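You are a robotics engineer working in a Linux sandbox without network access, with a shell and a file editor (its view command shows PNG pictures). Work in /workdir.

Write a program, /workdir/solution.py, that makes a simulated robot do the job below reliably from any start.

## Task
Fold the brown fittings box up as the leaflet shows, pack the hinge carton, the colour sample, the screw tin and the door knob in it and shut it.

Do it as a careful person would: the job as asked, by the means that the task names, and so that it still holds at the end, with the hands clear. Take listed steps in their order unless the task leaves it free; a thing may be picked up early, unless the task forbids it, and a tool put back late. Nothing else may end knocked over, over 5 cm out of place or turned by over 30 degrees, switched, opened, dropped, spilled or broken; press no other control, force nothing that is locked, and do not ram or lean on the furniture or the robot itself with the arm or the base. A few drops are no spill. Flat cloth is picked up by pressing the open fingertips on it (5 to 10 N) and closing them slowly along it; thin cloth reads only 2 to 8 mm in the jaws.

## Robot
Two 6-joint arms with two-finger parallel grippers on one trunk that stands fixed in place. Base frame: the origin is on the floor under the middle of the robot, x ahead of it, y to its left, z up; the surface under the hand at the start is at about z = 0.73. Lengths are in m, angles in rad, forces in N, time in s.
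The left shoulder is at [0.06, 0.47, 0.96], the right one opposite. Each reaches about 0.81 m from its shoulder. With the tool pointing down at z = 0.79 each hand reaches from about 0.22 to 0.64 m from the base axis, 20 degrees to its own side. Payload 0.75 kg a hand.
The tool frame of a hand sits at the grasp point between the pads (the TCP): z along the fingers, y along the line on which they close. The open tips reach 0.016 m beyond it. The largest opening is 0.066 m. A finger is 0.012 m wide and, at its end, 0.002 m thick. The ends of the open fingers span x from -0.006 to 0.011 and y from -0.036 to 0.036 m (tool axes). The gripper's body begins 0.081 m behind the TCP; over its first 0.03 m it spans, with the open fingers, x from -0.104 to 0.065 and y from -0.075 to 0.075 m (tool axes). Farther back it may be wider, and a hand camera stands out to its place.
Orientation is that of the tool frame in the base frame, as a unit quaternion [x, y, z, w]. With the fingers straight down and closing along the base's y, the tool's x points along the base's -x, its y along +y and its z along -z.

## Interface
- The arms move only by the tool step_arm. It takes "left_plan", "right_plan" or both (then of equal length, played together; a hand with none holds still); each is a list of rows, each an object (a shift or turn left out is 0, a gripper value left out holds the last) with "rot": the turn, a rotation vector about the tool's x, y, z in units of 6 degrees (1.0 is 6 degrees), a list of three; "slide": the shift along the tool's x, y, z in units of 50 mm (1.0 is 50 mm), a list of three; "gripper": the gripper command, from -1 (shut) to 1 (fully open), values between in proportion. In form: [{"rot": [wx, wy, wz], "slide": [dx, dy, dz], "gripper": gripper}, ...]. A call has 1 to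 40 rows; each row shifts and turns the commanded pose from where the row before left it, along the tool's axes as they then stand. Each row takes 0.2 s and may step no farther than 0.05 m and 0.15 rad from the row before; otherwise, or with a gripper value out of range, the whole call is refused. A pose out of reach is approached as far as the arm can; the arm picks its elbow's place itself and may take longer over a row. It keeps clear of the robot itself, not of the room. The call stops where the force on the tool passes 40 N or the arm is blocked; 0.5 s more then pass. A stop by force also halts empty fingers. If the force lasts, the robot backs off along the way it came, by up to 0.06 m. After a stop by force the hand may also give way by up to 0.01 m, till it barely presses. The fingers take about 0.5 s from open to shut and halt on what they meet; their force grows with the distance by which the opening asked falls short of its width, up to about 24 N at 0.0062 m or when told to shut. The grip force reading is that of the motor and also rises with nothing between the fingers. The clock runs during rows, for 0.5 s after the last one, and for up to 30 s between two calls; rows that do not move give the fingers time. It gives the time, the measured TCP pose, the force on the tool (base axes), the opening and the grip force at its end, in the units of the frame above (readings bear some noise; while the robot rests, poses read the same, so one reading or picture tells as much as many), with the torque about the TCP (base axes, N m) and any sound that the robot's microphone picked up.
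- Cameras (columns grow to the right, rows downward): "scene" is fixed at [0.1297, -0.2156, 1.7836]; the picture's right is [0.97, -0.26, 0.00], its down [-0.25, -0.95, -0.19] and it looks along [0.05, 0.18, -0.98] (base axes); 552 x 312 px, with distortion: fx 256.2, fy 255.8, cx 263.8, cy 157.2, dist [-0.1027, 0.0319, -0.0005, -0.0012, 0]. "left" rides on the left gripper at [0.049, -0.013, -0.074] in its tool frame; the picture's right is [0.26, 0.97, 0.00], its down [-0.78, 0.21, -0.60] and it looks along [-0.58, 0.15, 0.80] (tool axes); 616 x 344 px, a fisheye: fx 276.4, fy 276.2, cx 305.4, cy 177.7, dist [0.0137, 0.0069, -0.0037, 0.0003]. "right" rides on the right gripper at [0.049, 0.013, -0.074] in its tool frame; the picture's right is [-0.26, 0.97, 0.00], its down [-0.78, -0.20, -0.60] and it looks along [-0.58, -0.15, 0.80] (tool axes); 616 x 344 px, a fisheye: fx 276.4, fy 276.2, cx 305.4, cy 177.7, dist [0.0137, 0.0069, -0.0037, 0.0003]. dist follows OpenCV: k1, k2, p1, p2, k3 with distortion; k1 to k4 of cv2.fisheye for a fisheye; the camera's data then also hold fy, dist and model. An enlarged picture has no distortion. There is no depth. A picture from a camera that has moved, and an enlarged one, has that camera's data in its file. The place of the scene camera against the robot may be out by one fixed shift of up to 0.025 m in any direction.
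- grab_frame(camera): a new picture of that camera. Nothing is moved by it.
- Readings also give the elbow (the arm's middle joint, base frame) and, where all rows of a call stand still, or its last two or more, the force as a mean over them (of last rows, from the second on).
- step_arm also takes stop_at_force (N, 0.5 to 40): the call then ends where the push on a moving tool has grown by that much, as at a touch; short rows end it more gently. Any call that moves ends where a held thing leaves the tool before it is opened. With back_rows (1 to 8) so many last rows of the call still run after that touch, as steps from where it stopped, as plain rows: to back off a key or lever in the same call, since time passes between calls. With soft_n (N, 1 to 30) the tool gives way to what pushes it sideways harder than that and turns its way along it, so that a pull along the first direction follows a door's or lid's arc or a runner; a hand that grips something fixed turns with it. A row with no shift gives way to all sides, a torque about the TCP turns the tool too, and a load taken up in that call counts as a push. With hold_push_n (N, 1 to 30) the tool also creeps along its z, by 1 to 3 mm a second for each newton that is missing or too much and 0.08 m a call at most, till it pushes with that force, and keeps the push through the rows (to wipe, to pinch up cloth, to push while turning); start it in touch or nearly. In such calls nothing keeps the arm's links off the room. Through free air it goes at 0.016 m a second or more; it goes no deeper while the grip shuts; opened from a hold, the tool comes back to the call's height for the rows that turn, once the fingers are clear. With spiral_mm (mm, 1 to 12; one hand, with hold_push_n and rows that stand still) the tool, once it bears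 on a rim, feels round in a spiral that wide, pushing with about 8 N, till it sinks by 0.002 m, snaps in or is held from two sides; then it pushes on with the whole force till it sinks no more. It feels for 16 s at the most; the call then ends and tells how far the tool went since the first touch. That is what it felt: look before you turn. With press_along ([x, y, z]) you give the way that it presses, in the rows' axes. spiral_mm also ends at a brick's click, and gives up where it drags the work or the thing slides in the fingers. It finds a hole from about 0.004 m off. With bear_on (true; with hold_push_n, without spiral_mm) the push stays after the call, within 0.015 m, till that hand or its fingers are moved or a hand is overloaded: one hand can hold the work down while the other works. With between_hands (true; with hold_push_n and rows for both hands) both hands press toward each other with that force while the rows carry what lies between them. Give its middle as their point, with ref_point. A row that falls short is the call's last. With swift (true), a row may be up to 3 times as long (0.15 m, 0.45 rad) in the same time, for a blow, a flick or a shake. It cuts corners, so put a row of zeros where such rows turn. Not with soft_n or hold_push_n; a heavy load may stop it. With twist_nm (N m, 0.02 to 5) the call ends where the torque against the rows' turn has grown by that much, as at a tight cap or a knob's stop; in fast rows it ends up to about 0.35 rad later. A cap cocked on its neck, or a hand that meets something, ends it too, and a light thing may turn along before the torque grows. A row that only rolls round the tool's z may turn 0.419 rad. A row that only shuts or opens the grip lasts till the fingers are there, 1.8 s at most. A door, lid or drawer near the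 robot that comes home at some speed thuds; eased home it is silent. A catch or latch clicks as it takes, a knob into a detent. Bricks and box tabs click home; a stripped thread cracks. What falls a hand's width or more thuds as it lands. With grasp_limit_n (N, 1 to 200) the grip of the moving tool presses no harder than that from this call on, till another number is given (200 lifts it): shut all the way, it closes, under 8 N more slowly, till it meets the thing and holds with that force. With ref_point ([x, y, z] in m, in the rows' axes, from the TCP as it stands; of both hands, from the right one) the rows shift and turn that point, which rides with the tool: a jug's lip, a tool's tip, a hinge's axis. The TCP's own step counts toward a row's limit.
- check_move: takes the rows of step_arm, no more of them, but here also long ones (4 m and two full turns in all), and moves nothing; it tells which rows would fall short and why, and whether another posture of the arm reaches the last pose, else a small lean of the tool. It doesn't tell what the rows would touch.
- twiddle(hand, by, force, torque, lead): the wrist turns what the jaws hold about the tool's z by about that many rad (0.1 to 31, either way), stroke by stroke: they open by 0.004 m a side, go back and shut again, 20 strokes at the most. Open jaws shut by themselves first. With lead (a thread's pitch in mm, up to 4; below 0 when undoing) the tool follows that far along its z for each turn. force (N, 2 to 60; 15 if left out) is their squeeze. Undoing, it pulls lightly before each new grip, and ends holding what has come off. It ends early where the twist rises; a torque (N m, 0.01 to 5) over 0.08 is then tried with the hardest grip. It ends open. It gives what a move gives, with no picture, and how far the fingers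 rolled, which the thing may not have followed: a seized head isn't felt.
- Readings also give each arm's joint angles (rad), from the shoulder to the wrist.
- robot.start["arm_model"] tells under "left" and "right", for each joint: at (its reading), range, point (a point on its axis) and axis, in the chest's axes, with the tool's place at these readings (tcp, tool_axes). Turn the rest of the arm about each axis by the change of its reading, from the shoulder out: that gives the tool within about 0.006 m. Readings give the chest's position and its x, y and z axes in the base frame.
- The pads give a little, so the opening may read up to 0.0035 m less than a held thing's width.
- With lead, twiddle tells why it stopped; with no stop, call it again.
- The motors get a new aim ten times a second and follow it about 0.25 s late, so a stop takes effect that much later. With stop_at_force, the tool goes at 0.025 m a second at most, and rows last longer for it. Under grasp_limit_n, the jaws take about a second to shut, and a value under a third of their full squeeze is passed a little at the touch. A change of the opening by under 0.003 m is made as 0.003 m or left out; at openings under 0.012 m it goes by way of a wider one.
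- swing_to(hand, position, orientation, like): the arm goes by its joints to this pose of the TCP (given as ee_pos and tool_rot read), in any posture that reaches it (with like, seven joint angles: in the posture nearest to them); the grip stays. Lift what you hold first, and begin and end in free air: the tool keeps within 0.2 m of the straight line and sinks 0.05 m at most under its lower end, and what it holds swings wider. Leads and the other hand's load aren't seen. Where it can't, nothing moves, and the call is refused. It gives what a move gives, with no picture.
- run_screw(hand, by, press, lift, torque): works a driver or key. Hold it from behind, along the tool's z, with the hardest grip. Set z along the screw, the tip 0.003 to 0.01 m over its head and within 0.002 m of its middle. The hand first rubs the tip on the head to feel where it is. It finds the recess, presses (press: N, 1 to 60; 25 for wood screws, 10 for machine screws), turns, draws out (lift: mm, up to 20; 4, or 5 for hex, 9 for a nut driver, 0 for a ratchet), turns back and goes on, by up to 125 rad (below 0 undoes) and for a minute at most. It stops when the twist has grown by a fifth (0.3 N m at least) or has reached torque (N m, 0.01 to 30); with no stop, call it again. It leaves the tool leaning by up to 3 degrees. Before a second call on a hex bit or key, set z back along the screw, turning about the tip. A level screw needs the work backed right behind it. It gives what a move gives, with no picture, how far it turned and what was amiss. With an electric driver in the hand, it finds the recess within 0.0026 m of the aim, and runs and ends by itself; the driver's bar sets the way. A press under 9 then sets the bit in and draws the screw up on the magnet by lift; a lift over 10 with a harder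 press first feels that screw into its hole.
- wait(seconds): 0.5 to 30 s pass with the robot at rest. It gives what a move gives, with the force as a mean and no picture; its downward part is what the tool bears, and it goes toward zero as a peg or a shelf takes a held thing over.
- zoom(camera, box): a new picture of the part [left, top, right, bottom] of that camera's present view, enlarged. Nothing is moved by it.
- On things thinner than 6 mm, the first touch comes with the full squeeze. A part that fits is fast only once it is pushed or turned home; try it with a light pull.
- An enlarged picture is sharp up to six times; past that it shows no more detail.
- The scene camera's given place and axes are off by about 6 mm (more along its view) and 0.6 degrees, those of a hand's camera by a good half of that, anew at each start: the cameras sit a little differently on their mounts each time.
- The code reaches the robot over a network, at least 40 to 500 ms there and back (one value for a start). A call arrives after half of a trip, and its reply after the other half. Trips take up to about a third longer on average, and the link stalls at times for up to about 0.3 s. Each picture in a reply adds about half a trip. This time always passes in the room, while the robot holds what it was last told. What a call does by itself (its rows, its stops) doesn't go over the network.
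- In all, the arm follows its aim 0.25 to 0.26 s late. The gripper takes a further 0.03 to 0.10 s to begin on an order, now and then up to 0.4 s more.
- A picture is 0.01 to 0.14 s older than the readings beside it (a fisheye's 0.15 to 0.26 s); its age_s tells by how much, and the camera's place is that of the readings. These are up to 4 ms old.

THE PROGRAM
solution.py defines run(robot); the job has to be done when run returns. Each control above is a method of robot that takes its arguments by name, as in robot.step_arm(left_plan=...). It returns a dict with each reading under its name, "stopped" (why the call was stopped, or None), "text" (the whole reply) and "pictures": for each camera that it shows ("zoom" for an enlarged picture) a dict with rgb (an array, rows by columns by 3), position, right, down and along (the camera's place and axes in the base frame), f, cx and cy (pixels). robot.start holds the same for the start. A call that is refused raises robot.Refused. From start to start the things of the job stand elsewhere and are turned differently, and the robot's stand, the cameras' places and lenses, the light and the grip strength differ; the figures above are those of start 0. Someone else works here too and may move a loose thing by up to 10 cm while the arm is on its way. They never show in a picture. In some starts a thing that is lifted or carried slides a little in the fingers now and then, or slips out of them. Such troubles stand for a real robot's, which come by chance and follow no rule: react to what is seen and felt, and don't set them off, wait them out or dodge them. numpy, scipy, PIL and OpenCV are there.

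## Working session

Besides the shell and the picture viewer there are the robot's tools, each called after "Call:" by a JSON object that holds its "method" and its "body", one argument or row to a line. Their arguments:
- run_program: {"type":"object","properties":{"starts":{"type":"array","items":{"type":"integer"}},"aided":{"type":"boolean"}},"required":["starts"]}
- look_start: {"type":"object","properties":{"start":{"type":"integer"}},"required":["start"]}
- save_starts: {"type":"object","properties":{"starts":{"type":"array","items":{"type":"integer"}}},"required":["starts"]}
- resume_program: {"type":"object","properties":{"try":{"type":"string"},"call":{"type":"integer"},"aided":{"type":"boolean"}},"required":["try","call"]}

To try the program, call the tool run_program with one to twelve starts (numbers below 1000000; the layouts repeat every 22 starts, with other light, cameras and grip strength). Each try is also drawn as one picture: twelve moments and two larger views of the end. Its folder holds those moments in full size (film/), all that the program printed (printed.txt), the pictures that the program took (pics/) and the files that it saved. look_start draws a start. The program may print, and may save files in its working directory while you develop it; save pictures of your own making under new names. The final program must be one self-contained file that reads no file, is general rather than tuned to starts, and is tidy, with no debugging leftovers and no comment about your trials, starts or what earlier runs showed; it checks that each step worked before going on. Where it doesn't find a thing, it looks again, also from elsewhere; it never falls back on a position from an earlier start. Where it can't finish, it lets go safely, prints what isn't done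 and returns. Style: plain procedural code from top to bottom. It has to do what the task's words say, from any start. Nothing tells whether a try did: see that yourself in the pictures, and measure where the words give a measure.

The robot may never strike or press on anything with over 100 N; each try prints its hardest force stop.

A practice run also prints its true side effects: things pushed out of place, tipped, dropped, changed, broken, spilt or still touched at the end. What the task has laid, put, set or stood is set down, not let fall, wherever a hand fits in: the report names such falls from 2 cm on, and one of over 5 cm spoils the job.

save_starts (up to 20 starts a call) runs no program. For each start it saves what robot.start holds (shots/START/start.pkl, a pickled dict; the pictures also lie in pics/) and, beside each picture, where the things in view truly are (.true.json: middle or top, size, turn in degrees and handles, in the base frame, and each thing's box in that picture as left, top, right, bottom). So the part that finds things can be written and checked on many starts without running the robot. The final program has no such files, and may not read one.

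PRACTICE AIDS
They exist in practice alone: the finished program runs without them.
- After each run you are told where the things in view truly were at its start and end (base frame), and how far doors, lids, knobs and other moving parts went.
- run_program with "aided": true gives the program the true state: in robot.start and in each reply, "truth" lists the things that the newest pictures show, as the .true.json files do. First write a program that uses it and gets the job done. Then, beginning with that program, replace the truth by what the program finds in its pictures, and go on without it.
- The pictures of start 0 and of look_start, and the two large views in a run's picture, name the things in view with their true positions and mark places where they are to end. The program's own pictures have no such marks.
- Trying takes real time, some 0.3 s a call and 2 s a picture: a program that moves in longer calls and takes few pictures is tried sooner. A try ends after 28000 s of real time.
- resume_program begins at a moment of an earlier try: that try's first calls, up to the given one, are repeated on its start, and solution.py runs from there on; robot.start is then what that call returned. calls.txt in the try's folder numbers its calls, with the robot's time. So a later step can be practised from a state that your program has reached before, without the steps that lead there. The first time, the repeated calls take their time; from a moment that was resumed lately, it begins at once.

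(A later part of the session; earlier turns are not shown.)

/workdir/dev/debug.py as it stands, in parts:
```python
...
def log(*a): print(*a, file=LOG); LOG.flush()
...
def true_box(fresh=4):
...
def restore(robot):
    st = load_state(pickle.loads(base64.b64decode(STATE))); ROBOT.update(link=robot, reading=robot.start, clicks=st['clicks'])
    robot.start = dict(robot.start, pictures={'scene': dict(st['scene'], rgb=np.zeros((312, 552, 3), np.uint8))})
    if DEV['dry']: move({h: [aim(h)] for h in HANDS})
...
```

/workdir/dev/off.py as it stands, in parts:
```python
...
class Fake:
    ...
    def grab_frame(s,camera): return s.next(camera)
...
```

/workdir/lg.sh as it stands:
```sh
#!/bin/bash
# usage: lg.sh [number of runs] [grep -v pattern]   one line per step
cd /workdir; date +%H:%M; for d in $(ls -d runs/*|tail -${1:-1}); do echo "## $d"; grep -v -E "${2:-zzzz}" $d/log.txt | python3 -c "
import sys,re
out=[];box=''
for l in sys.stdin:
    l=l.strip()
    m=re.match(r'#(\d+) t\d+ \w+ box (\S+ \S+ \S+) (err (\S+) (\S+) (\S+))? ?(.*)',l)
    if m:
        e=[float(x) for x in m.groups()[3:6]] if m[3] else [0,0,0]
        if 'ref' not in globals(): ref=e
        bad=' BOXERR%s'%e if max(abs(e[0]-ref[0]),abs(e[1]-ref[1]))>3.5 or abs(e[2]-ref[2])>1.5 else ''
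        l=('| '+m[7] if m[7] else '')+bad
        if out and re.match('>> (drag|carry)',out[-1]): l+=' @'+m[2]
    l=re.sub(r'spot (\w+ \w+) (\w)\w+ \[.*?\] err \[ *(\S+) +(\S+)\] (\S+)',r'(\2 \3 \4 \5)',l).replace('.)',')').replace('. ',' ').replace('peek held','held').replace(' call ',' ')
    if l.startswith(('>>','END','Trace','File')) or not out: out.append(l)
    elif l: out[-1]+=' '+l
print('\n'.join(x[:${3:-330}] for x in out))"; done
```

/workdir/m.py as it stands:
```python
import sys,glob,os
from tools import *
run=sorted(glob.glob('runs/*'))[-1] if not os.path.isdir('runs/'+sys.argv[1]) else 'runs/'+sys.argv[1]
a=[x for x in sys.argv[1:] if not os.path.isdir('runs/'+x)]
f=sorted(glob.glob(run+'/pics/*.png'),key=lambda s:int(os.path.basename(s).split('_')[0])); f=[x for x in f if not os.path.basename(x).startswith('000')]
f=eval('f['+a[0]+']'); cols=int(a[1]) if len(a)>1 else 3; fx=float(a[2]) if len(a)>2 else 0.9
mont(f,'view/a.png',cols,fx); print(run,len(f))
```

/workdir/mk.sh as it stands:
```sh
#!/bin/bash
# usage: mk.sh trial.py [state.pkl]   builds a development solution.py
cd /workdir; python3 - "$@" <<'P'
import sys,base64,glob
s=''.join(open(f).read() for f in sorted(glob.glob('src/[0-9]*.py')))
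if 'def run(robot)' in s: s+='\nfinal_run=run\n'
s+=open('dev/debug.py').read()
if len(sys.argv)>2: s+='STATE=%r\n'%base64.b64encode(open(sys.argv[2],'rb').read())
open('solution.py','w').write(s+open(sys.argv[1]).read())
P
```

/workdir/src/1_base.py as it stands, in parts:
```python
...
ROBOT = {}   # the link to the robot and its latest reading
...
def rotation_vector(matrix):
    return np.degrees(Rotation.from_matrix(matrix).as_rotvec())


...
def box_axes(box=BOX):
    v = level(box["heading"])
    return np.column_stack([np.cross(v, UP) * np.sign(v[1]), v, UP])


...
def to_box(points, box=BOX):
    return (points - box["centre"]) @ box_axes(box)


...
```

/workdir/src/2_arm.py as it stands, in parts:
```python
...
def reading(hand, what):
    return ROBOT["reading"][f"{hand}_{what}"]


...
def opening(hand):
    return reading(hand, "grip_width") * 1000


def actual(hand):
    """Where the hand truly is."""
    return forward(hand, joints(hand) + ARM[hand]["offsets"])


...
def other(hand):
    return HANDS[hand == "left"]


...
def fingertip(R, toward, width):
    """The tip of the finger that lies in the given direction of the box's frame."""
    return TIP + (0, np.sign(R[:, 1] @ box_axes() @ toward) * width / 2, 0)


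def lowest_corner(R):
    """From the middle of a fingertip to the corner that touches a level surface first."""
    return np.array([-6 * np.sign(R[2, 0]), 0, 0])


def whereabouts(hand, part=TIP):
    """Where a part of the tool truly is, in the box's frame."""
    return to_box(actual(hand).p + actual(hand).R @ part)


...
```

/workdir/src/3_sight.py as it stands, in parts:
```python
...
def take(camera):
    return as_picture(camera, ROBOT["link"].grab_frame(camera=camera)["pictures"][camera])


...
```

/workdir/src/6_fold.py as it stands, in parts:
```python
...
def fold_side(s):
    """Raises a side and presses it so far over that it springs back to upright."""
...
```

Call:
{"method": "run_program", "body": {
  "starts": [2,12,14],
  "aided": true
}}

```text
start 2: the program ran to its end; ended at 703 s after 347 calls; force stops 0; side effects: none; picture: runs/062_start2/film.png
truly, at the start (base frame, m): brown fittings box middle [0.396, 0.153, 0.731], turned 159.0 degrees; hinge carton middle [0.458, -0.387, 0.741], turned 179.0 degrees; brown fittings box inside top [0.396, 0.151, 0.733], turned 159.0 degrees; colour sample middle [0.334, -0.338, 0.739], turned 41.0 degrees; screw tin middle [0.65, 0.398, 0.74], turned -29.0 degrees; door knob middle [0.387, 0.433, 0.741], turned -147.0 degrees; brown fittings box lid middle [0.318, -0.052, 0.731], turned to 0.0 degrees (shut 90.0, open 0.0); brown fittings box right lid wing middle [0.217, -0.017, 0.731], turned to 0.0 degrees (shut 90.0, open 0.0); brown fittings box lid flap middle [0.281, -0.147, 0.731], turned to 0.0 degrees (shut 90.0, open 0.0); brown fittings box back wall middle [0.356, 0.048, 0.731], turned to -0.0 degrees (shut 90.0, open 0.0); brown fittings box left lid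 wing middle [0.416, -0.093, 0.731], turned to 0.0 degrees (shut 90.0, open 0.0); brown fittings box right back ear middle [0.247, 0.091, 0.731], turned to 0.0 degrees (shut 90.0, open 0.0); brown fittings box left back ear middle [0.466, 0.007, 0.731], turned to 0.0 degrees (shut 90.0, open 0.0); brown fittings box front wall middle [0.437, 0.258, 0.731], turned to -0.0 degrees (shut 90.0, open 0.0); brown fittings box wall top middle [0.447, 0.285, 0.731], turned to -0.0 degrees (shut 90.0, open 0.0); brown fittings box right front ear middle [0.328, 0.3, 0.731], turned to -0.0 degrees (shut 90.0, open 0.0)
truly, at the end (base frame, m): brown fittings box middle [0.393, 0.059, 0.732], turned -179.0 degrees; hinge carton middle [0.458, -0.387, 0.741], turned 179.0 degrees; brown fittings box inside top [0.393, 0.057, 0.733], turned -179.0 degrees; colour sample middle [0.318, -0.365, 0.739], turned 32.0 degrees; screw tin middle [0.65, 0.398, 0.74], turned -29.0 degrees; door knob middle [0.387, 0.433, 0.741], turned -147.0 degrees; brown fittings box lid middle [0.399, -0.16, 0.731], turned to 0.0 degrees (shut 90.0, open 0.0); brown fittings box inner wall middle [0.389, 0.219, 0.752], turned to 40.8 degrees (shut 90.0, open 0.0); brown fittings box lid flap middle [0.401, -0.263, 0.731], turned to -0.0 degrees (shut 90.0, open 0.0); brown fittings box right lid wing middle [0.292, -0.166, 0.732], turned to 0.3 degrees (shut 90.0, open 0.0); brown fittings box wall top middle [0.39, 0.2, 0.733], turned to 8.0 degrees (shut 90.0, open 0.0); brown fittings box left lid wing middle [0.506, -0.161, 0.732], turned to 0.1 degrees (shut 90.0, open 0.0); brown fittings box right back ear middle [0.328, -0.027, 0.761], turned to 87.4 degrees (shut 90.0, open 0.0); brown fittings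 box right front ear middle [0.325, 0.141, 0.761], turned to 88.7 degrees (shut 90.0, open 0.0); brown fittings box back wall middle [0.396, -0.053, 0.732], turned to -0.0 degrees (shut 90.0, open 0.0); brown fittings box front wall middle [0.39, 0.171, 0.732], turned to 0.8 degrees (shut 90.0, open 0.0)
truly, parts that move: brown fittings box lid turns from 90 (shut) to 0 (open) degrees: 0 at the start, -0.1 to 0.2 on the way, 0 at the end; brown fittings box right lid wing turns from 90 (shut) to 0 (open) degrees: 0 at the start, 0 to 0.3 on the way, 0.3 at the end; brown fittings box lid flap turns from 90 (shut) to 0 (open) degrees: 0 at the start, 0 to 0 on the way, -0 at the end; brown fittings box back wall turns from 90 (shut) to 0 (open) degrees: -0 at the start, -0.3 to 0.7 on the way, -0 at the end; brown fittings box left lid wing turns from 90 (shut) to 0 (open) degrees: 0 at the start, 0 to 0.1 on the way, 0.1 at the end; brown fittings box right back ear turns from 90 (shut) to 0 (open) degrees: 0 at the start, -36.9 to 146.8 on the way, 87.4 at the end; brown fittings box left back ear turns from 90 (shut) to 0 (open) degrees: 0 at the start, -46.1 to 151 on the way, 89.9 at the end; brown fittings box front wall turns from 90 (shut) to 0 (open) degrees: -0 at the start, -0 to 7.4 on the way, 0.8 at the end
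the right arm cannot reach where it has to go; looking again
Not done: the wall top does not stay folded.

start 12: the program ran to its end; ended at 224 s after 119 calls; force stops 1, the hardest at 48 N; side effects: none; picture: runs/062_start12/film.png
truly, at the start (base frame, m): brown fittings box middle [0.429, -0.101, 0.731], turned 149.0 degrees; hinge carton middle [0.587, -0.526, 0.741], turned -83.0 degrees; brown fittings box inside top [0.428, -0.102, 0.733], turned 149.0 degrees; colour sample middle [0.411, -0.476, 0.739], turned -148.0 degrees; screw tin middle [0.41, 0.239, 0.74], turned -109.0 degrees; door knob middle [0.564, 0.251, 0.741], turned 51.0 degrees; brown fittings box right front ear middle [0.388, 0.056, 0.731], turned to -0.0 degrees (shut 90.0, open 0.0); brown fittings box right side middle [0.329, -0.039, 0.731], turned to 0.0 degrees (shut 90.0, open 0.0); brown fittings box back wall middle [0.37, -0.196, 0.731], turned to -0.0 degrees (shut 90.0, open 0.0); brown fittings box lid middle [0.314, -0.288, 0.731], turned to 0.0 degrees (shut 90.0, open 0.0); brown fittings box left lid wing middle [0.404, -0.346, 0.731], turned to 0.0 degrees (shut 90.0, open 0.0); brown fittings box left back ear middle [0.47, -0.257, 0.731], turned to 0.0 degrees (shut 90.0, open 0.0); brown fittings box front wall middle [0.487, -0.005, 0.731], turned to -0.0 degrees (shut 90.0, open 0.0); brown fittings box wall top middle [0.502, 0.02, 0.731], turned to -0.0 degrees (shut 90.0, open 0.0); brown fittings box right lid wing middle [0.222, -0.235, 0.731], turned to 0.0 degrees (shut 90.0, open 0.0); brown fittings box right back ear middle [0.271, -0.135, 0.731], turned to 0.0 degrees (shut 90.0, open 0.0)
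truly, at the end (base frame, m): brown fittings box middle [0.425, 0.044, 0.732], turned 174.0 degrees; hinge carton middle [0.587, -0.526, 0.741], turned -83.0 degrees; brown fittings box inside top [0.425, 0.042, 0.733], turned 174.0 degrees; colour sample middle [0.411, -0.476, 0.739], turned -148.0 degrees; screw tin middle [0.587, 0.323, 0.74], turned 141.0 degrees; door knob middle [0.564, 0.251, 0.741], turned 51.0 degrees; brown fittings box right front ear middle [0.32, 0.168, 0.732], turned to 0.0 degrees (shut 90.0, open 0.0); brown fittings box right side middle [0.309, 0.056, 0.732], turned to 0.0 degrees (shut 90.0, open 0.0); brown fittings box left side middle [0.542, 0.032, 0.732], turned to 0.1 degrees (shut 90.0, open 0.0); brown fittings box left back ear middle [0.531, -0.079, 0.732], turned to 0.1 degrees (shut 90.0, open 0.0); brown fittings box back wall middle [0.414, -0.068, 0.731], turned to -0.0 degrees (shut 90.0, open 0.0); brown fittings box front wall middle [0.437, 0.156, 0.732], turned to 0.1 degrees (shut 90.0, open 0.0); brown fittings box wall top middle [0.439, 0.185, 0.732], turned to -0.0 degrees (shut 90.0, open 0.0); brown fittings box left front ear middle [0.553, 0.144, 0.732], turned to 0.0 degrees (shut 90.0, open 0.0); brown fittings box right back ear middle [0.298, -0.055, 0.732], turned to 0.1 degrees (shut 90.0, open 0.0); brown fittings box inner wall middle [0.442, 0.213, 0.732], turned to -0.0 degrees (shut 90.0, open 0.0)
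truly, parts that move: brown fittings box right front ear turns from 90 (shut) to 0 (open) degrees: -0 at the start, -0 to -0 on the way, 0 at the end; brown fittings box right side turns from 90 (shut) to 0 (open) degrees: 0 at the start, 0 to 0.4 on the way, 0 at the end; brown fittings box back wall turns from 90 (shut) to 0 (open) degrees: -0 at the start, -0 to -0 on the way, -0 at the end; brown fittings box lid turns from 90 (shut) to 0 (open) degrees: 0 at the start, 0 to 0 on the way, -0 at the end; brown fittings box left lid wing turns from 90 (shut) to 0 (open) degrees: 0 at the start, 0 to 0.1 on the way, 0.1 at the end; brown fittings box left back ear turns from 90 (shut) to 0 (open) degrees: 0 at the start, 0 to 0.1 on the way, 0.1 at the end; brown fittings box front wall turns from 90 (shut) to 0 (open) degrees: -0 at the start, -0 to 0.1 on the way, 0.1 at the end; brown fittings box wall top turns from 90 (shut) to 0 (open) degrees: -0 at the start, -0 to -0 on the way, -0 at the end
the near side does not come up; looking again
Not done: a move was stopped: stopped in row 2 (right hand): the force on the tool passed its limit at 48 N (the readings are from after the stop); the commanded pose is now the measured one.

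start 14: the program ran to its end; ended at 818 s after 357 calls; force stops 0; side effects: none; picture: runs/062_start14/film.png
truly, at the start (base frame, m): brown fittings box middle [0.472, -0.04, 0.731], turned 8.0 degrees; hinge carton middle [0.4, -0.347, 0.741], turned -176.0 degrees; brown fittings box inside top [0.472, -0.038, 0.733], turned 8.0 degrees; colour sample middle [0.408, -0.491, 0.739], turned -162.0 degrees; screw tin middle [0.644, 0.297, 0.74], turned 150.0 degrees; door knob middle [0.441, 0.34, 0.741], turned -84.0 degrees; brown fittings box left front ear middle [0.372, -0.168, 0.731], turned to -0.0 degrees (shut 90.0, open 0.0); brown fittings box wall top middle [0.492, -0.18, 0.731], turned to -0.0 degrees (shut 90.0, open 0.0); brown fittings box inner wall middle [0.496, -0.208, 0.731], turned to -0.0 degrees (shut 90.0, open 0.0); brown fittings box front wall middle [0.488, -0.151, 0.731], turned to -0.0 degrees (shut 90.0, open 0.0); brown fittings box left side middle [0.356, -0.056, 0.731], turned to 0.0 degrees (shut 90.0, open 0.0); brown fittings box left lid wing middle [0.335, 0.165, 0.731], turned to 0.0 degrees (shut 90.0, open 0.0); brown fittings box left back ear middle [0.341, 0.054, 0.731], turned to 0.0 degrees (shut 90.0, open 0.0); brown fittings box lid middle [0.442, 0.177, 0.731], turned to 0.0 degrees (shut 90.0, open 0.0); brown fittings box back wall middle [0.457, 0.071, 0.731], turned to -0.0 degrees (shut 90.0, open 0.0); brown fittings box lid flap middle [0.427, 0.279, 0.731], turned to 0.0 degrees (shut 90.0, open 0.0)
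truly, at the end (base frame, m): brown fittings box middle [0.4, -0.034, 0.732], turned -3.0 degrees; hinge carton middle [0.513, -0.463, 0.741], turned -179.0 degrees; brown fittings box inside top [0.401, -0.033, 0.733], turned -3.0 degrees; colour sample middle [0.408, -0.491, 0.739], turned -162.0 degrees; screw tin middle [0.644, 0.297, 0.74], turned 150.0 degrees; door knob middle [0.441, 0.34, 0.741], turned -84.0 degrees; brown fittings box inner wall middle [0.392, -0.195, 0.752], turned to 34.4 degrees (shut 90.0, open 0.0); brown fittings box lid middle [0.412, 0.185, 0.731], turned to 0.0 degrees (shut 90.0, open 0.0); brown fittings box lid flap middle [0.417, 0.287, 0.732], turned to 0.3 degrees (shut 90.0, open 0.0); brown fittings box left lid wing middle [0.305, 0.193, 0.732], turned to 0.1 degrees (shut 90.0, open 0.0); brown fittings box wall top middle [0.393, -0.175, 0.733], turned to 12.3 degrees (shut 90.0, open 0.0); brown fittings box right lid wing middle [0.519, 0.182, 0.732], turned to 0.1 degrees (shut 90.0, open 0.0); brown fittings box left front ear middle [0.33, -0.115, 0.761], turned to 88.9 degrees (shut 90.0, open 0.0); brown fittings box left back ear middle [0.338, 0.053, 0.76], turned to 87.7 degrees (shut 90.0, open 0.0); brown fittings box front wall middle [0.395, -0.147, 0.732], turned to 0.8 degrees (shut 90.0, open 0.0); brown fittings box back wall middle [0.406, 0.078, 0.732], turned to -0.0 degrees (shut 90.0, open 0.0)
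truly, parts that move: brown fittings box left front ear turns from 90 (shut) to 0 (open) degrees: -0 at the start, -45.8 to 149.4 on the way, 88.9 at the end; brown fittings box wall top turns from 90 (shut) to 0 (open) degrees: -0 at the start, -0 to 25.8 on the way, 12.3 at the end; brown fittings box inner wall turns from 90 (shut) to 0 (open) degrees: -0 at the start, -0.1 to 61.6 on the way, 34.4 at the end; brown fittings box front wall turns from 90 (shut) to 0 (open) degrees: -0 at the start, -0 to 7.4 on the way, 0.8 at the end; brown fittings box left side turns from 90 (shut) to 0 (open) degrees: 0 at the start, 0 to 151 on the way, 82.6 at the end; brown fittings box left lid wing turns from 90 (shut) to 0 (open) degrees: 0 at the start, 0 to 0.1 on the way, 0.1 at the end; brown fittings box left back ear turns from 90 (shut) to 0 (open) degrees: 0 at the start, -45.7 to 147.3 on the way, 87.7 at the end; brown fittings box lid turns from 90 (shut) to 0 (open) degrees: 0 at the start, -0.2 to 0.2 on the way, 0 at the end
the left arm cannot reach where it has to go; looking again
Not done: the wall top does not stay folded.
```

```bash
cd /workdir && ./lg.sh 3 "scene \[|no sighting"
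```

```text
03:03
## runs/062_start12
>> park_screwtin 32 t62 (l 1 -4 0) (l 1 -4 0) (l 1 -5 0)
>> drag_blank 51 t100  @428 -104 57.9  @415 36 83.5
>> drag_blank 64 t123  @416 36 83.5  @410 38 87.2
>> fold_side_-1 77 t144 | ns=0(0.1) | ns=0(0.3) | ns=0(0.2) | ns=0(-0.0) PRINT the near side does not come up; looking again !! ['stopped in row 2 (right hand): the force on the tool passed its limit at 48 N (the readings are from after the stop); the comman PRINT Not done: a move was stopped: stopped in row 2 (right hand): the 
END t224 calls 119 cpu 13
## runs/062_start14
>> park_hingecarton 32 t66 (r -2 3 -1) (r -1 3 -1) (r -2 2 -1)
>> drag_blank 52 t108  @471 -38 278.3  @403 -38 -87.4
>> fold_side_-1 65 t132 | ns=26(22.7) held ns=151 | nfe=-24(-24.4) ns=92(90.0) nbe=-24(-24.4)
>> drag_blank 97 t202  @410 -36 -86.2  @403 -37 -88.9
>> fold_side_1 110 t225 | fs=15(17.0) held fs=158 | ffe=-37(-39.2) fs=95(94.0) fbe=-39(-39.2)
>> fold_ear_1_1 146 t300 held ffe=150 | ffe=90(89.7)
>> fold_ear_-1_1 166 t350 held nfe=149 | nfe=90(89.2)
>> fold_ear_1_-1 185 t400 held fbe=151 | fbe=92(89.9)
>> fold_ear_-1_-1 203 t451 PRINT the left arm cannot reach where it has to go; looking again | ns=88(76.9) nbe=68(73.2)
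>> drag_blank 218 t489  @388 -63 -88.7  @393 -36 -91.2
>> fold_ear_-1_-1 231 t511 held nbe=147 | nbe=89(87.8)
>> bend_wall_top 248 t556 look failed the box is not to be seen | wt=0(7.2) iw=-0(15.4) held fw=7 wt=26 iw=52 | wt=0(12.2) iw=43(28.0) fw=0(0.7)
>> bend_wall_top 279 t623 held fw=6 wt=24 iw=55 | wt=0(12.2) iw=45(30.3) fw=0(0.8)
>> bend_wall_top 298 t669 held fw=6 wt=24 iw=59 | wt=0(12.3) iw=47(32.6) fw=0(0.8)
>> bend_wall_top 317 t716 held fw=5 wt=23 iw=59 | wt=0(12.3) iw=47(32.7) fw=0(0.8)
>> bend_wall_top 335 t761 held fw=6 wt=24 iw=62 | wt=0(12.3) iw=49(34.4) fw=0(0.8) PRINT Not done: the wall top does not stay folded.
END t818 calls 357 cpu 39
## runs/062_start2
>> park_coloursample 32 t57 (r -5 -4 1) (r -5 -4 -2) (r -6 -4 1)
>> drag_blank 52 t91  @396 148 68.3  @400 43 86.4
>> drag_blank 65 t113  @399 43 86.4  @397 35 91.2
>> fold_side_-1 78 t131 | ns=11(11.1) held ns=148 | nbe=-19(-19.1) nfe=-19(-19.1) ns=89(88.5)
>> fold_side_1 111 t194 | fs=16(17.9) held fs=150 | fbe=-24(-23.4) ffe=-23(-23.4) fs=90(89.5)
>> fold_ear_1_1 147 t259 held ffe=150 | ffe=90(89.5)
>> fold_ear_-1_1 165 t302 held nfe=149 | nfe=89(88.9)
>> fold_ear_1_-1 185 t348 held fbe=151 | fbe=93(90.1)
>> fold_ear_-1_-1 203 t394 PRINT the right arm cannot reach where it has to go; looking again | nbe=70(72.5) ns=88(77.0)
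>> fold_ear_-1_-1 220 t430 held nbe=147 | nbe=89(87.5)
>> bend_wall_top 237 t470 | wt=16(4.5) iw=-0(19.0) held fw=7 wt=19 iw=60 | fw=0(0.7) wt=19(8.0) iw=21(32.8)
>> bend_wall_top 265 t527 held fw=6 wt=17 iw=64 | fw=0(0.8) wt=20(8.0) iw=24(35.6)
>> bend_wall_top 283 t567 held fw=5 wt=16 iw=66 | fw=0(0.8) wt=0(8.0) iw=47(37.1)
>> bend_wall_top 303 t609 held fw=4 wt=16 iw=71 | fw=0(0.9) wt=0(8.0) iw=50(40.3)
>> bend_wall_top 324 t652 held fw=3 wt=16 iw=72 | fw=0(0.8) wt=4(8.0) iw=47(40.8) PRINT Not done: the wall top does not stay folded.
END t703 calls 347 cpu 39
```

```bash
cd /workdir && f(){ grep "^#" $1 | sed -E "s/ (ls|rs|lbe|rbe|lfe|rfe|bw)=-?[0-9.]+//g; s/box \[[^]]*\] [-0-9.]+ [0-9]+//; s/^#[0-9]+ //" | tr '\n' ';' | cut -c1-900; echo; }; for r in runs/04[3-7]*; do echo $r; f $r/log.txt; done
```

```text
runs/043_start9
 ;held ;swept ;swept ;swept ;swept ;swept ;swept ;side ;swept ;swept ;swept ;swept ;side ;ear ;ear ;held ;ear ;ear ;inner wall  iw=16.3 wt=2.2;inner wall  fw=-0.5 iw=23.4 wt=1.7;inner wall  iw=28.1 wt=3.0;inner wall  iw=36.9 wt=4.0;held  iw=36.9 wt=4.0;lifted  fw=69.6 iw=40.5 wt=7.1;front  fw=33.2 iw=37.1 wt=4.7;a  fw=90.5 iw=48.4 wt=8.8;b  fw=90.5 iw=74.0 wt=15.6;c  fw=90.2 iw=115.3 wt=15.0;d  fw=90.5 iw=129.6 wt=36.6;

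runs/044_start9
start  fw=90.5 iw=129.3 wt=37.2;down  fw=90.6 iw=124.6 wt=52.7;open  fw=88.7 iw=116.9 wt=38.8;shut  fw=90.6 iw=124.0 wt=54.5;down  fw=90.5 iw=120.7 wt=58.6;open  fw=89.6 iw=118.5 wt=46.0;shut  fw=90.6 iw=121.7 wt=57.6;down  fw=90.5 iw=120.6 wt=58.8;open  fw=90.2 iw=121.2 wt=49.8;shut  fw=90.5 iw=121.2 wt=58.2;down  fw=90.5 iw=120.3 wt=59.1;open  fw=88.5 iw=111.1 wt=46.0;

runs/045_start9
a  fw=85.2 iw=46.6 wt=7.7;b  fw=90.5 iw=63.2 wt=13.9;c  fw=90.5 iw=97.5 wt=16.9;d  fw=90.5 iw=136.2 wt=16.1;e  fw=90.5 iw=131.2 wt=32.6;f  fw=90.6 iw=125.0 wt=51.7;open  fw=52.2 iw=75.8 wt=24.9;

runs/046_start9
 ;inner wall  iw=2.8 wt=15.1;inner wall  iw=3.8 wt=22.7;inner wall  iw=4.5 wt=30.0;inner wall  fw=1.0 iw=4.8 wt=38.7;held  fw=0.9 iw=4.8 wt=38.7;lifted  fw=61.2 iw=5.6 wt=50.4;front  fw=29.0 iw=5.1 wt=38.9;a  fw=84.1 iw=8.0 wt=62.2;b  fw=90.5 iw=10.5 wt=79.1;c  fw=90.5 iw=22.2 wt=98.3;d  fw=89.6 iw=60.0 wt=97.5;e  fw=88.8 iw=66.6 wt=94.0;f  fw=88.8 iw=67.4 wt=93.5;open  fw=50.8 iw=36.9 wt=55.1;

runs/047_start9
  fw=50.8 iw=36.9 wt=55.1;a  fw=66.4 iw=37.0 wt=55.4;b  fw=70.3 iw=44.4 wt=69.8;c  fw=87.0 iw=75.7 wt=72.7;d  fw=88.5 iw=85.8 wt=77.4;e  fw=88.8 iw=90.4 lid=0.6 wt=78.2;e  fw=88.9 iw=91.4 wt=77.5;f  fw=90.0 iw=109.4 wt=70.7;light  fw=89.5 iw=104.5 wt=70.3;open  fw=51.3 iw=58.7 wt=54.7;
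```

```bash
cd /workdir && cat > dev/t3.py <<'E'
_mv = move; TR = {}
def move(ways, *a, **k):
    if TR.get('on') and len(ways) == 1 and len(list(ways.values())[0]) in (5, 8):
        h = list(ways)[0]
        for p in ways[h]:
            _mv({h: [p]}, *a, **{**k, 'still': 0}); t = TR['panel']; part = fingertip(t[0], t[2], opening(h)) + lowest_corner(t[0]); ROBOT['link'].grab_frame(camera='scene'); b = true_box(0)
            log('>>', (box_axes().T @ p.force).round(), b['angles'].get(TR['name']), whereabouts(h, part), 'box', to_box(b['centre'])[:2], 'F', (box_axes().T @ reading(h, 'wrist_force')).round(), (box_axes().T @ reading(other(h), 'wrist_force')).round(), 'w%.1f' % opening(h), rotation_vector(actual(h).R @ p.R.T))
        if len(ways[h]) == 5: take(h); take(other(h)); raise SystemExit
        take(h); take(other(h))
    else: _mv(ways, *a, **k)
_gu = get_under
def get_under(hand, panel, *c):
    TR.update(on=True, panel=panel, name=c[0]); return _gu(hand, panel, *c)
def trial(robot):
    restore(robot); DEV['cheat'] = True
    try: fold_side(-1)
    except SystemExit: pass
E
./mk.sh dev/t3.py runs/062_start12/state_77.pkl
```

```text
(no output)
```

Call:
{"method": "resume_program", "body": {
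  "try": "062_start12",
  "call": 77,
  "aided": true
}}

```text
start 12: the program ran to its end; ended at 181 s after 38 calls; force stops 0; side effects: kit box is still touched; picture: runs/063_start12/film.png
truly, at the start (base frame, m): brown fittings box middle [0.429, -0.101, 0.731], turned 149.0 degrees; hinge carton middle [0.587, -0.526, 0.741], turned -83.0 degrees; brown fittings box inside top [0.428, -0.102, 0.733], turned 149.0 degrees; colour sample middle [0.411, -0.476, 0.739], turned -148.0 degrees; screw tin middle [0.41, 0.239, 0.74], turned -109.0 degrees; door knob middle [0.564, 0.251, 0.741], turned 51.0 degrees; brown fittings box right front ear middle [0.388, 0.056, 0.731], turned to -0.0 degrees (shut 90.0, open 0.0); brown fittings box right side middle [0.329, -0.039, 0.731], turned to 0.0 degrees (shut 90.0, open 0.0); brown fittings box back wall middle [0.37, -0.196, 0.731], turned to -0.0 degrees (shut 90.0, open 0.0); brown fittings box lid middle [0.314, -0.288, 0.731], turned to 0.0 degrees (shut 90.0, open 0.0); brown fittings box left lid wing middle [0.404, -0.346, 0.731], turned to 0.0 degrees (shut 90.0, open 0.0); brown fittings box left back ear middle [0.47, -0.257, 0.731], turned to 0.0 degrees (shut 90.0, open 0.0); brown fittings box front wall middle [0.487, -0.005, 0.731], turned to -0.0 degrees (shut 90.0, open 0.0); brown fittings box wall top middle [0.502, 0.02, 0.731], turned to -0.0 degrees (shut 90.0, open 0.0); brown fittings box right lid wing middle [0.222, -0.235, 0.731], turned to 0.0 degrees (shut 90.0, open 0.0); brown fittings box right back ear middle [0.271, -0.135, 0.731], turned to 0.0 degrees (shut 90.0, open 0.0)
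truly, at the end (base frame, m): brown fittings box middle [0.415, 0.043, 0.731], turned 177.0 degrees; hinge carton middle [0.587, -0.526, 0.741], turned -83.0 degrees; brown fittings box inside top [0.415, 0.041, 0.733], turned 177.0 degrees; colour sample middle [0.411, -0.476, 0.739], turned -148.0 degrees; screw tin middle [0.587, 0.323, 0.74], turned 141.0 degrees; door knob middle [0.564, 0.251, 0.741], turned 51.0 degrees; brown fittings box left side middle [0.532, 0.038, 0.732], turned to 0.0 degrees (shut 90.0, open 0.0); brown fittings box right front ear middle [0.303, 0.161, 0.733], turned to 0.0 degrees (shut 90.0, open 0.0); brown fittings box right side middle [0.298, 0.049, 0.733], turned to 3.3 degrees (shut 90.0, open 0.0); brown fittings box front wall middle [0.42, 0.155, 0.732], turned to 0.1 degrees (shut 90.0, open 0.0); brown fittings box back wall middle [0.41, -0.069, 0.731], turned to 0.0 degrees (shut 90.0, open 0.0); brown fittings box left back ear middle [0.526, -0.074, 0.732], turned to 0.0 degrees (shut 90.0, open 0.0); brown fittings box wall top middle [0.421, 0.184, 0.732], turned to -0.0 degrees (shut 90.0, open 0.0); brown fittings box left front ear middle [0.537, 0.15, 0.732], turned to 0.0 degrees (shut 90.0, open 0.0); brown fittings box inner wall middle [0.423, 0.212, 0.732], turned to -0.0 degrees (shut 90.0, open 0.0); brown fittings box right back ear middle [0.293, -0.063, 0.733], turned to 0.0 degrees (shut 90.0, open 0.0)
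truly, parts that move: brown fittings box right front ear turns from 90 (shut) to 0 (open) degrees: -0 at the start, -0 to -0 on the way, 0 at the end; brown fittings box right side turns from 90 (shut) to 0 (open) degrees: 0 at the start, 0 to 18.6 on the way, 3.3 at the end; brown fittings box back wall turns from 90 (shut) to 0 (open) degrees: -0 at the start, -0 to -0 on the way, 0 at the end; brown fittings box lid turns from 90 (shut) to 0 (open) degrees: 0 at the start, 0 to 0 on the way, -0 at the end; brown fittings box left lid wing turns from 90 (shut) to 0 (open) degrees: 0 at the start, 0 to 0.1 on the way, 0.1 at the end; brown fittings box left back ear turns from 90 (shut) to 0 (open) degrees: 0 at the start, 0 to 0 on the way, 0 at the end; brown fittings box front wall turns from 90 (shut) to 0 (open) degrees: -0 at the start, -0 to 0.1 on the way, 0.1 at the end; brown fittings box wall top turns from 90 (shut) to 0 (open) degrees: -0 at the start, -0 to -0 on the way, -0 at the end
```

```bash
cd /workdir && ./lg.sh 1; python3 m.py '-6:' 3 1.0
```

```text
03:07
## runs/063_start12
>> fold_side_-1 77 t145
>> [ 0  0 -7.] 0.0 [-152.1   58    -1.3] box [1.3 6.1] F [-10  11  19.] [ 4  5 31.] w65.9 [ 0.8  0.5 -0.9]
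>> [ 5 -1 -9.] 0.0 [-151.9   57.4   -1.1] box [1.3 6.1] F [-14  12  20.] [ 3  5 30.] w65.9 [ 1   0.7 -1.1]
>> [ 10  -3 -10.] 0.0 [-151.5   57.3   -0.8] box [1.3 6.1] F [-14   8  17.] [ 3  5 30.] w66.1 [ 1.1  0.6 -1.3]
>> [ 14  -4 -10.] -0.0 [-136.9   58.2    0.1] box [3.3 5.2] F [-12   4   3.] [ 4  5 30.] w65.9 [ 0  -0.7  0.1]
>> [ 14  -4 -10.] -0.0 [-136.7   58.4    0.1] box [3.3 5.2] F [-12   4   3.] [ 2  4 30.] w65.9 [ 0.1 -0.8  0.1]
>> [ 14  -4 -10.] -0.0 [-137.4   58.5   -0.8] box [3.3 5.2] F [-11   4   5.] [ 4  3 31.] w65.9 [ 0.2 -0.7 -0 ]
>> [14 -4 -7.] 0.0 [-137.2   58.9   -0.8] box [3.3 5.2] F [-12   3   0.] [ 2  3 31.] w65.9 [ 0.2 -0.8 -0.3]
>> [14 -4 -5.] 0.1 [-137.3   58.7   -0.8] box [3.3 5.2] F [-9  4 -0.] [ 3  3 31.] w65.9 [ 0.2 -0.8 -0.8]
>> [14 -4 -3.] 3.0 [-136.4   57.5    2.6] box [3.3 5.2] F [-9  2 -6.] [ 3  3 30.] w65.9 [-0.1 -0.8 -0.5]
>> [14 -4 -1.] 11.6 [-135.8   57     9 ] box [3.4 4.2] F [-10   3  -7.] [ 2  3 31.] w65.9 [-0.1 -0.9 -0.5]
>> [14 -4 -2.] 18.6 [-133.6   57    15.6] box [4.4 4.3] F [-10   2  -7.] [ 3  3 31.] w65.9 [-0.2 -1  -0.7]
>> [14 -4 -3.] 3.3 [-108.6   59.7   31.5] box [4.4 4.3] F [ 1 -1 -5.] [ 2  2 32.] w65.9 [-1.6 -2.6  1.8]
>> [12 -4 -4.] 3.3 [-103.3   61.1   41.5] box [4.4 4.3] F [ 0 -1 -4.] [ 2  4 31.] w65.9 [-1.1 -2.2  1.4]
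END t180 calls 115 cpu 1
runs/063_start12 6
```

View /workdir/view/a.png

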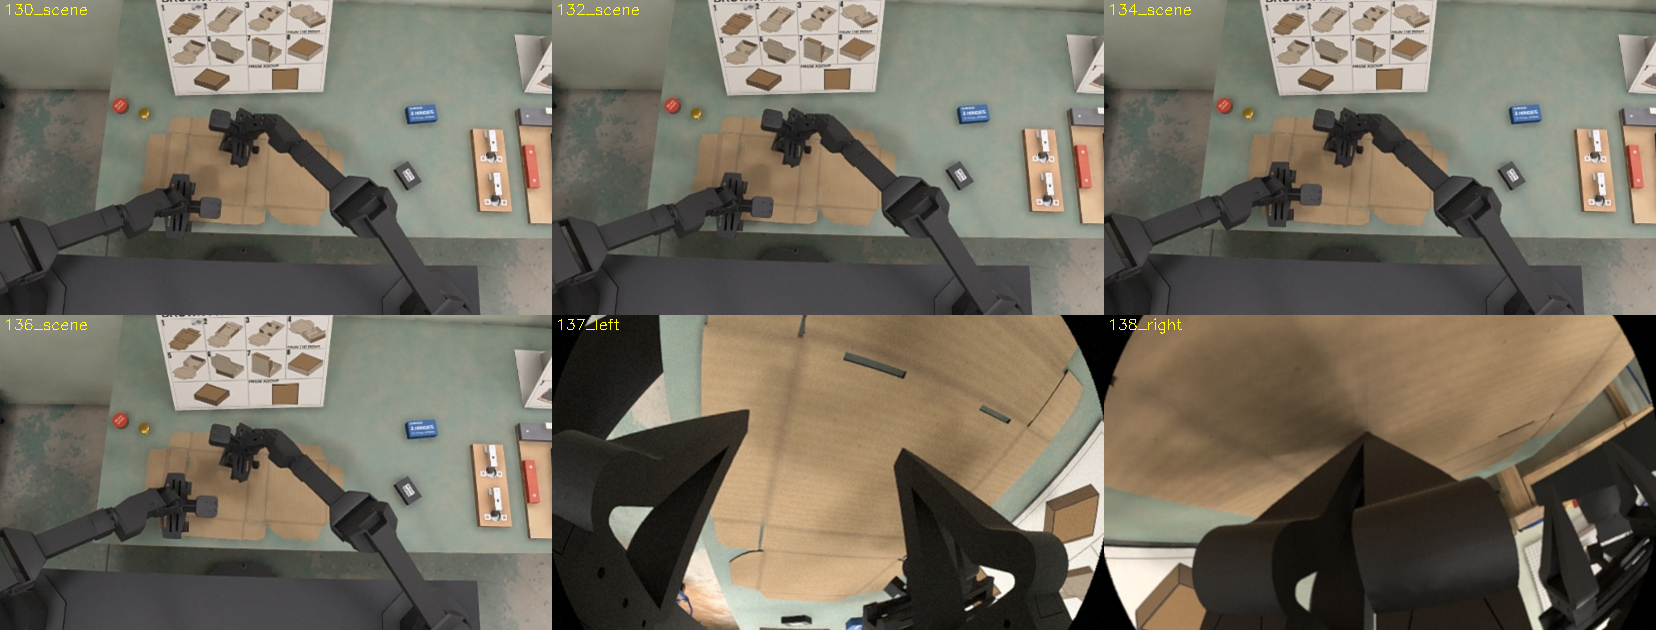

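```bash
cd /workdir; ls; wc -l src/*.py dev/*.py; cat mk.sh lg.sh
```

```text
dev
lg.sh
m.py
mk.sh
pics
runs
shots
solution.py
src
start0
tools.py
view
   166 src/1_base.py
   318 src/2_arm.py
   342 src/3_sight.py
   214 src/4_survey.py
   213 src/5_handle.py
   324 src/6_fold.py
   145 src/7_job.py
    14 dev/an1.py
    35 dev/an2.py
    18 dev/an3.py
    32 dev/an4.py
    24 dev/an5.py
    16 dev/an6.py
    27 dev/an7.py
   156 dev/debug.py
    21 dev/e1.py
    13 dev/e10.py
    19 dev/e11.py
     4 dev/e12.py
     9 dev/e13.py
     3 dev/e14.py
    16 dev/e15.py
    22 dev/e2.py
    14 dev/e3.py
    26 dev/e4.py
    19 dev/e5.py
    21 dev/e6.py
    24 dev/e6b.py
    23 dev/e6c.py
    11 dev/e7.py
    22 dev/e8.py
    25 dev/e9.py
    24 dev/kin.py
    64 dev/lib0.py
    89 dev/lib1.py
   182 dev/lib2.py
    32 dev/off.py
   204 dev/ops.py
     4 dev/t1.py
     7 dev/t2.py
    17 dev/t3.py
    49 dev/vis0.py
  3008 total
#!/bin/bash
# usage: mk.sh trial.py [state.pkl]   builds a development solution.py
cd /workdir; python3 - "$@" <<'P'
import sys,base64,glob
s=''.join(open(f).read() for f in sorted(glob.glob('src/[0-9]*.py')))
if 'def run(robot)' in s: s+='\nfinal_run=run\n'
s+=open('dev/debug.py').read()
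if len(sys.argv)>2: s+='STATE=%r\n'%base64.b64encode(open(sys.argv[2],'rb').read())
open('solution.py','w').write(s+open(sys.argv[1]).read())
P
#!/bin/bash
# usage: lg.sh [number of runs] [grep -v pattern]   one line per step
cd /workdir; date +%H:%M; for d in $(ls -d runs/*|tail -${1:-1}); do echo "## $d"; grep -v -E "${2:-zzzz}" $d/log.txt | python3 -c "
import sys,re
out=[];box=''
for l in sys.stdin:
    l=l.strip()
    m=re.match(r'#(\d+) t\d+ \w+ box (\S+ \S+ \S+) (err (\S+) (\S+) (\S+))? ?(.*)',l)
    if m:
        e=[float(x) for x in m.groups()[3:6]] if m[3] else [0,0,0]
        if 'ref' not in globals(): ref=e
        bad=' BOXERR%s'%e if max(abs(e[0]-ref[0]),abs(e[1]-ref[1]))>3.5 or abs(e[2]-ref[2])>1.5 else ''
        l=('| '+m[7] if m[7] else '')+bad
        if out and re.match('>> (drag|carry)',out[-1]): l+=' @'+m[2]
    l=re.sub(r'spot (\w+ \w+) (\w)\w+ \[.*?\] err \[ *(\S+) +(\S+)\] (\S+)',r'(\2 \3 \4 \5)',l).replace('.)',')').replace('. ',' ').replace('peek held','held').replace(' call ',' ')
    if l.startswith(('>>','END','Trace','File')) or not out: out.append(l)
    elif l: out[-1]+=' '+l
print('\n'.join(x[:${3:-330}] for x in out))"; done
```

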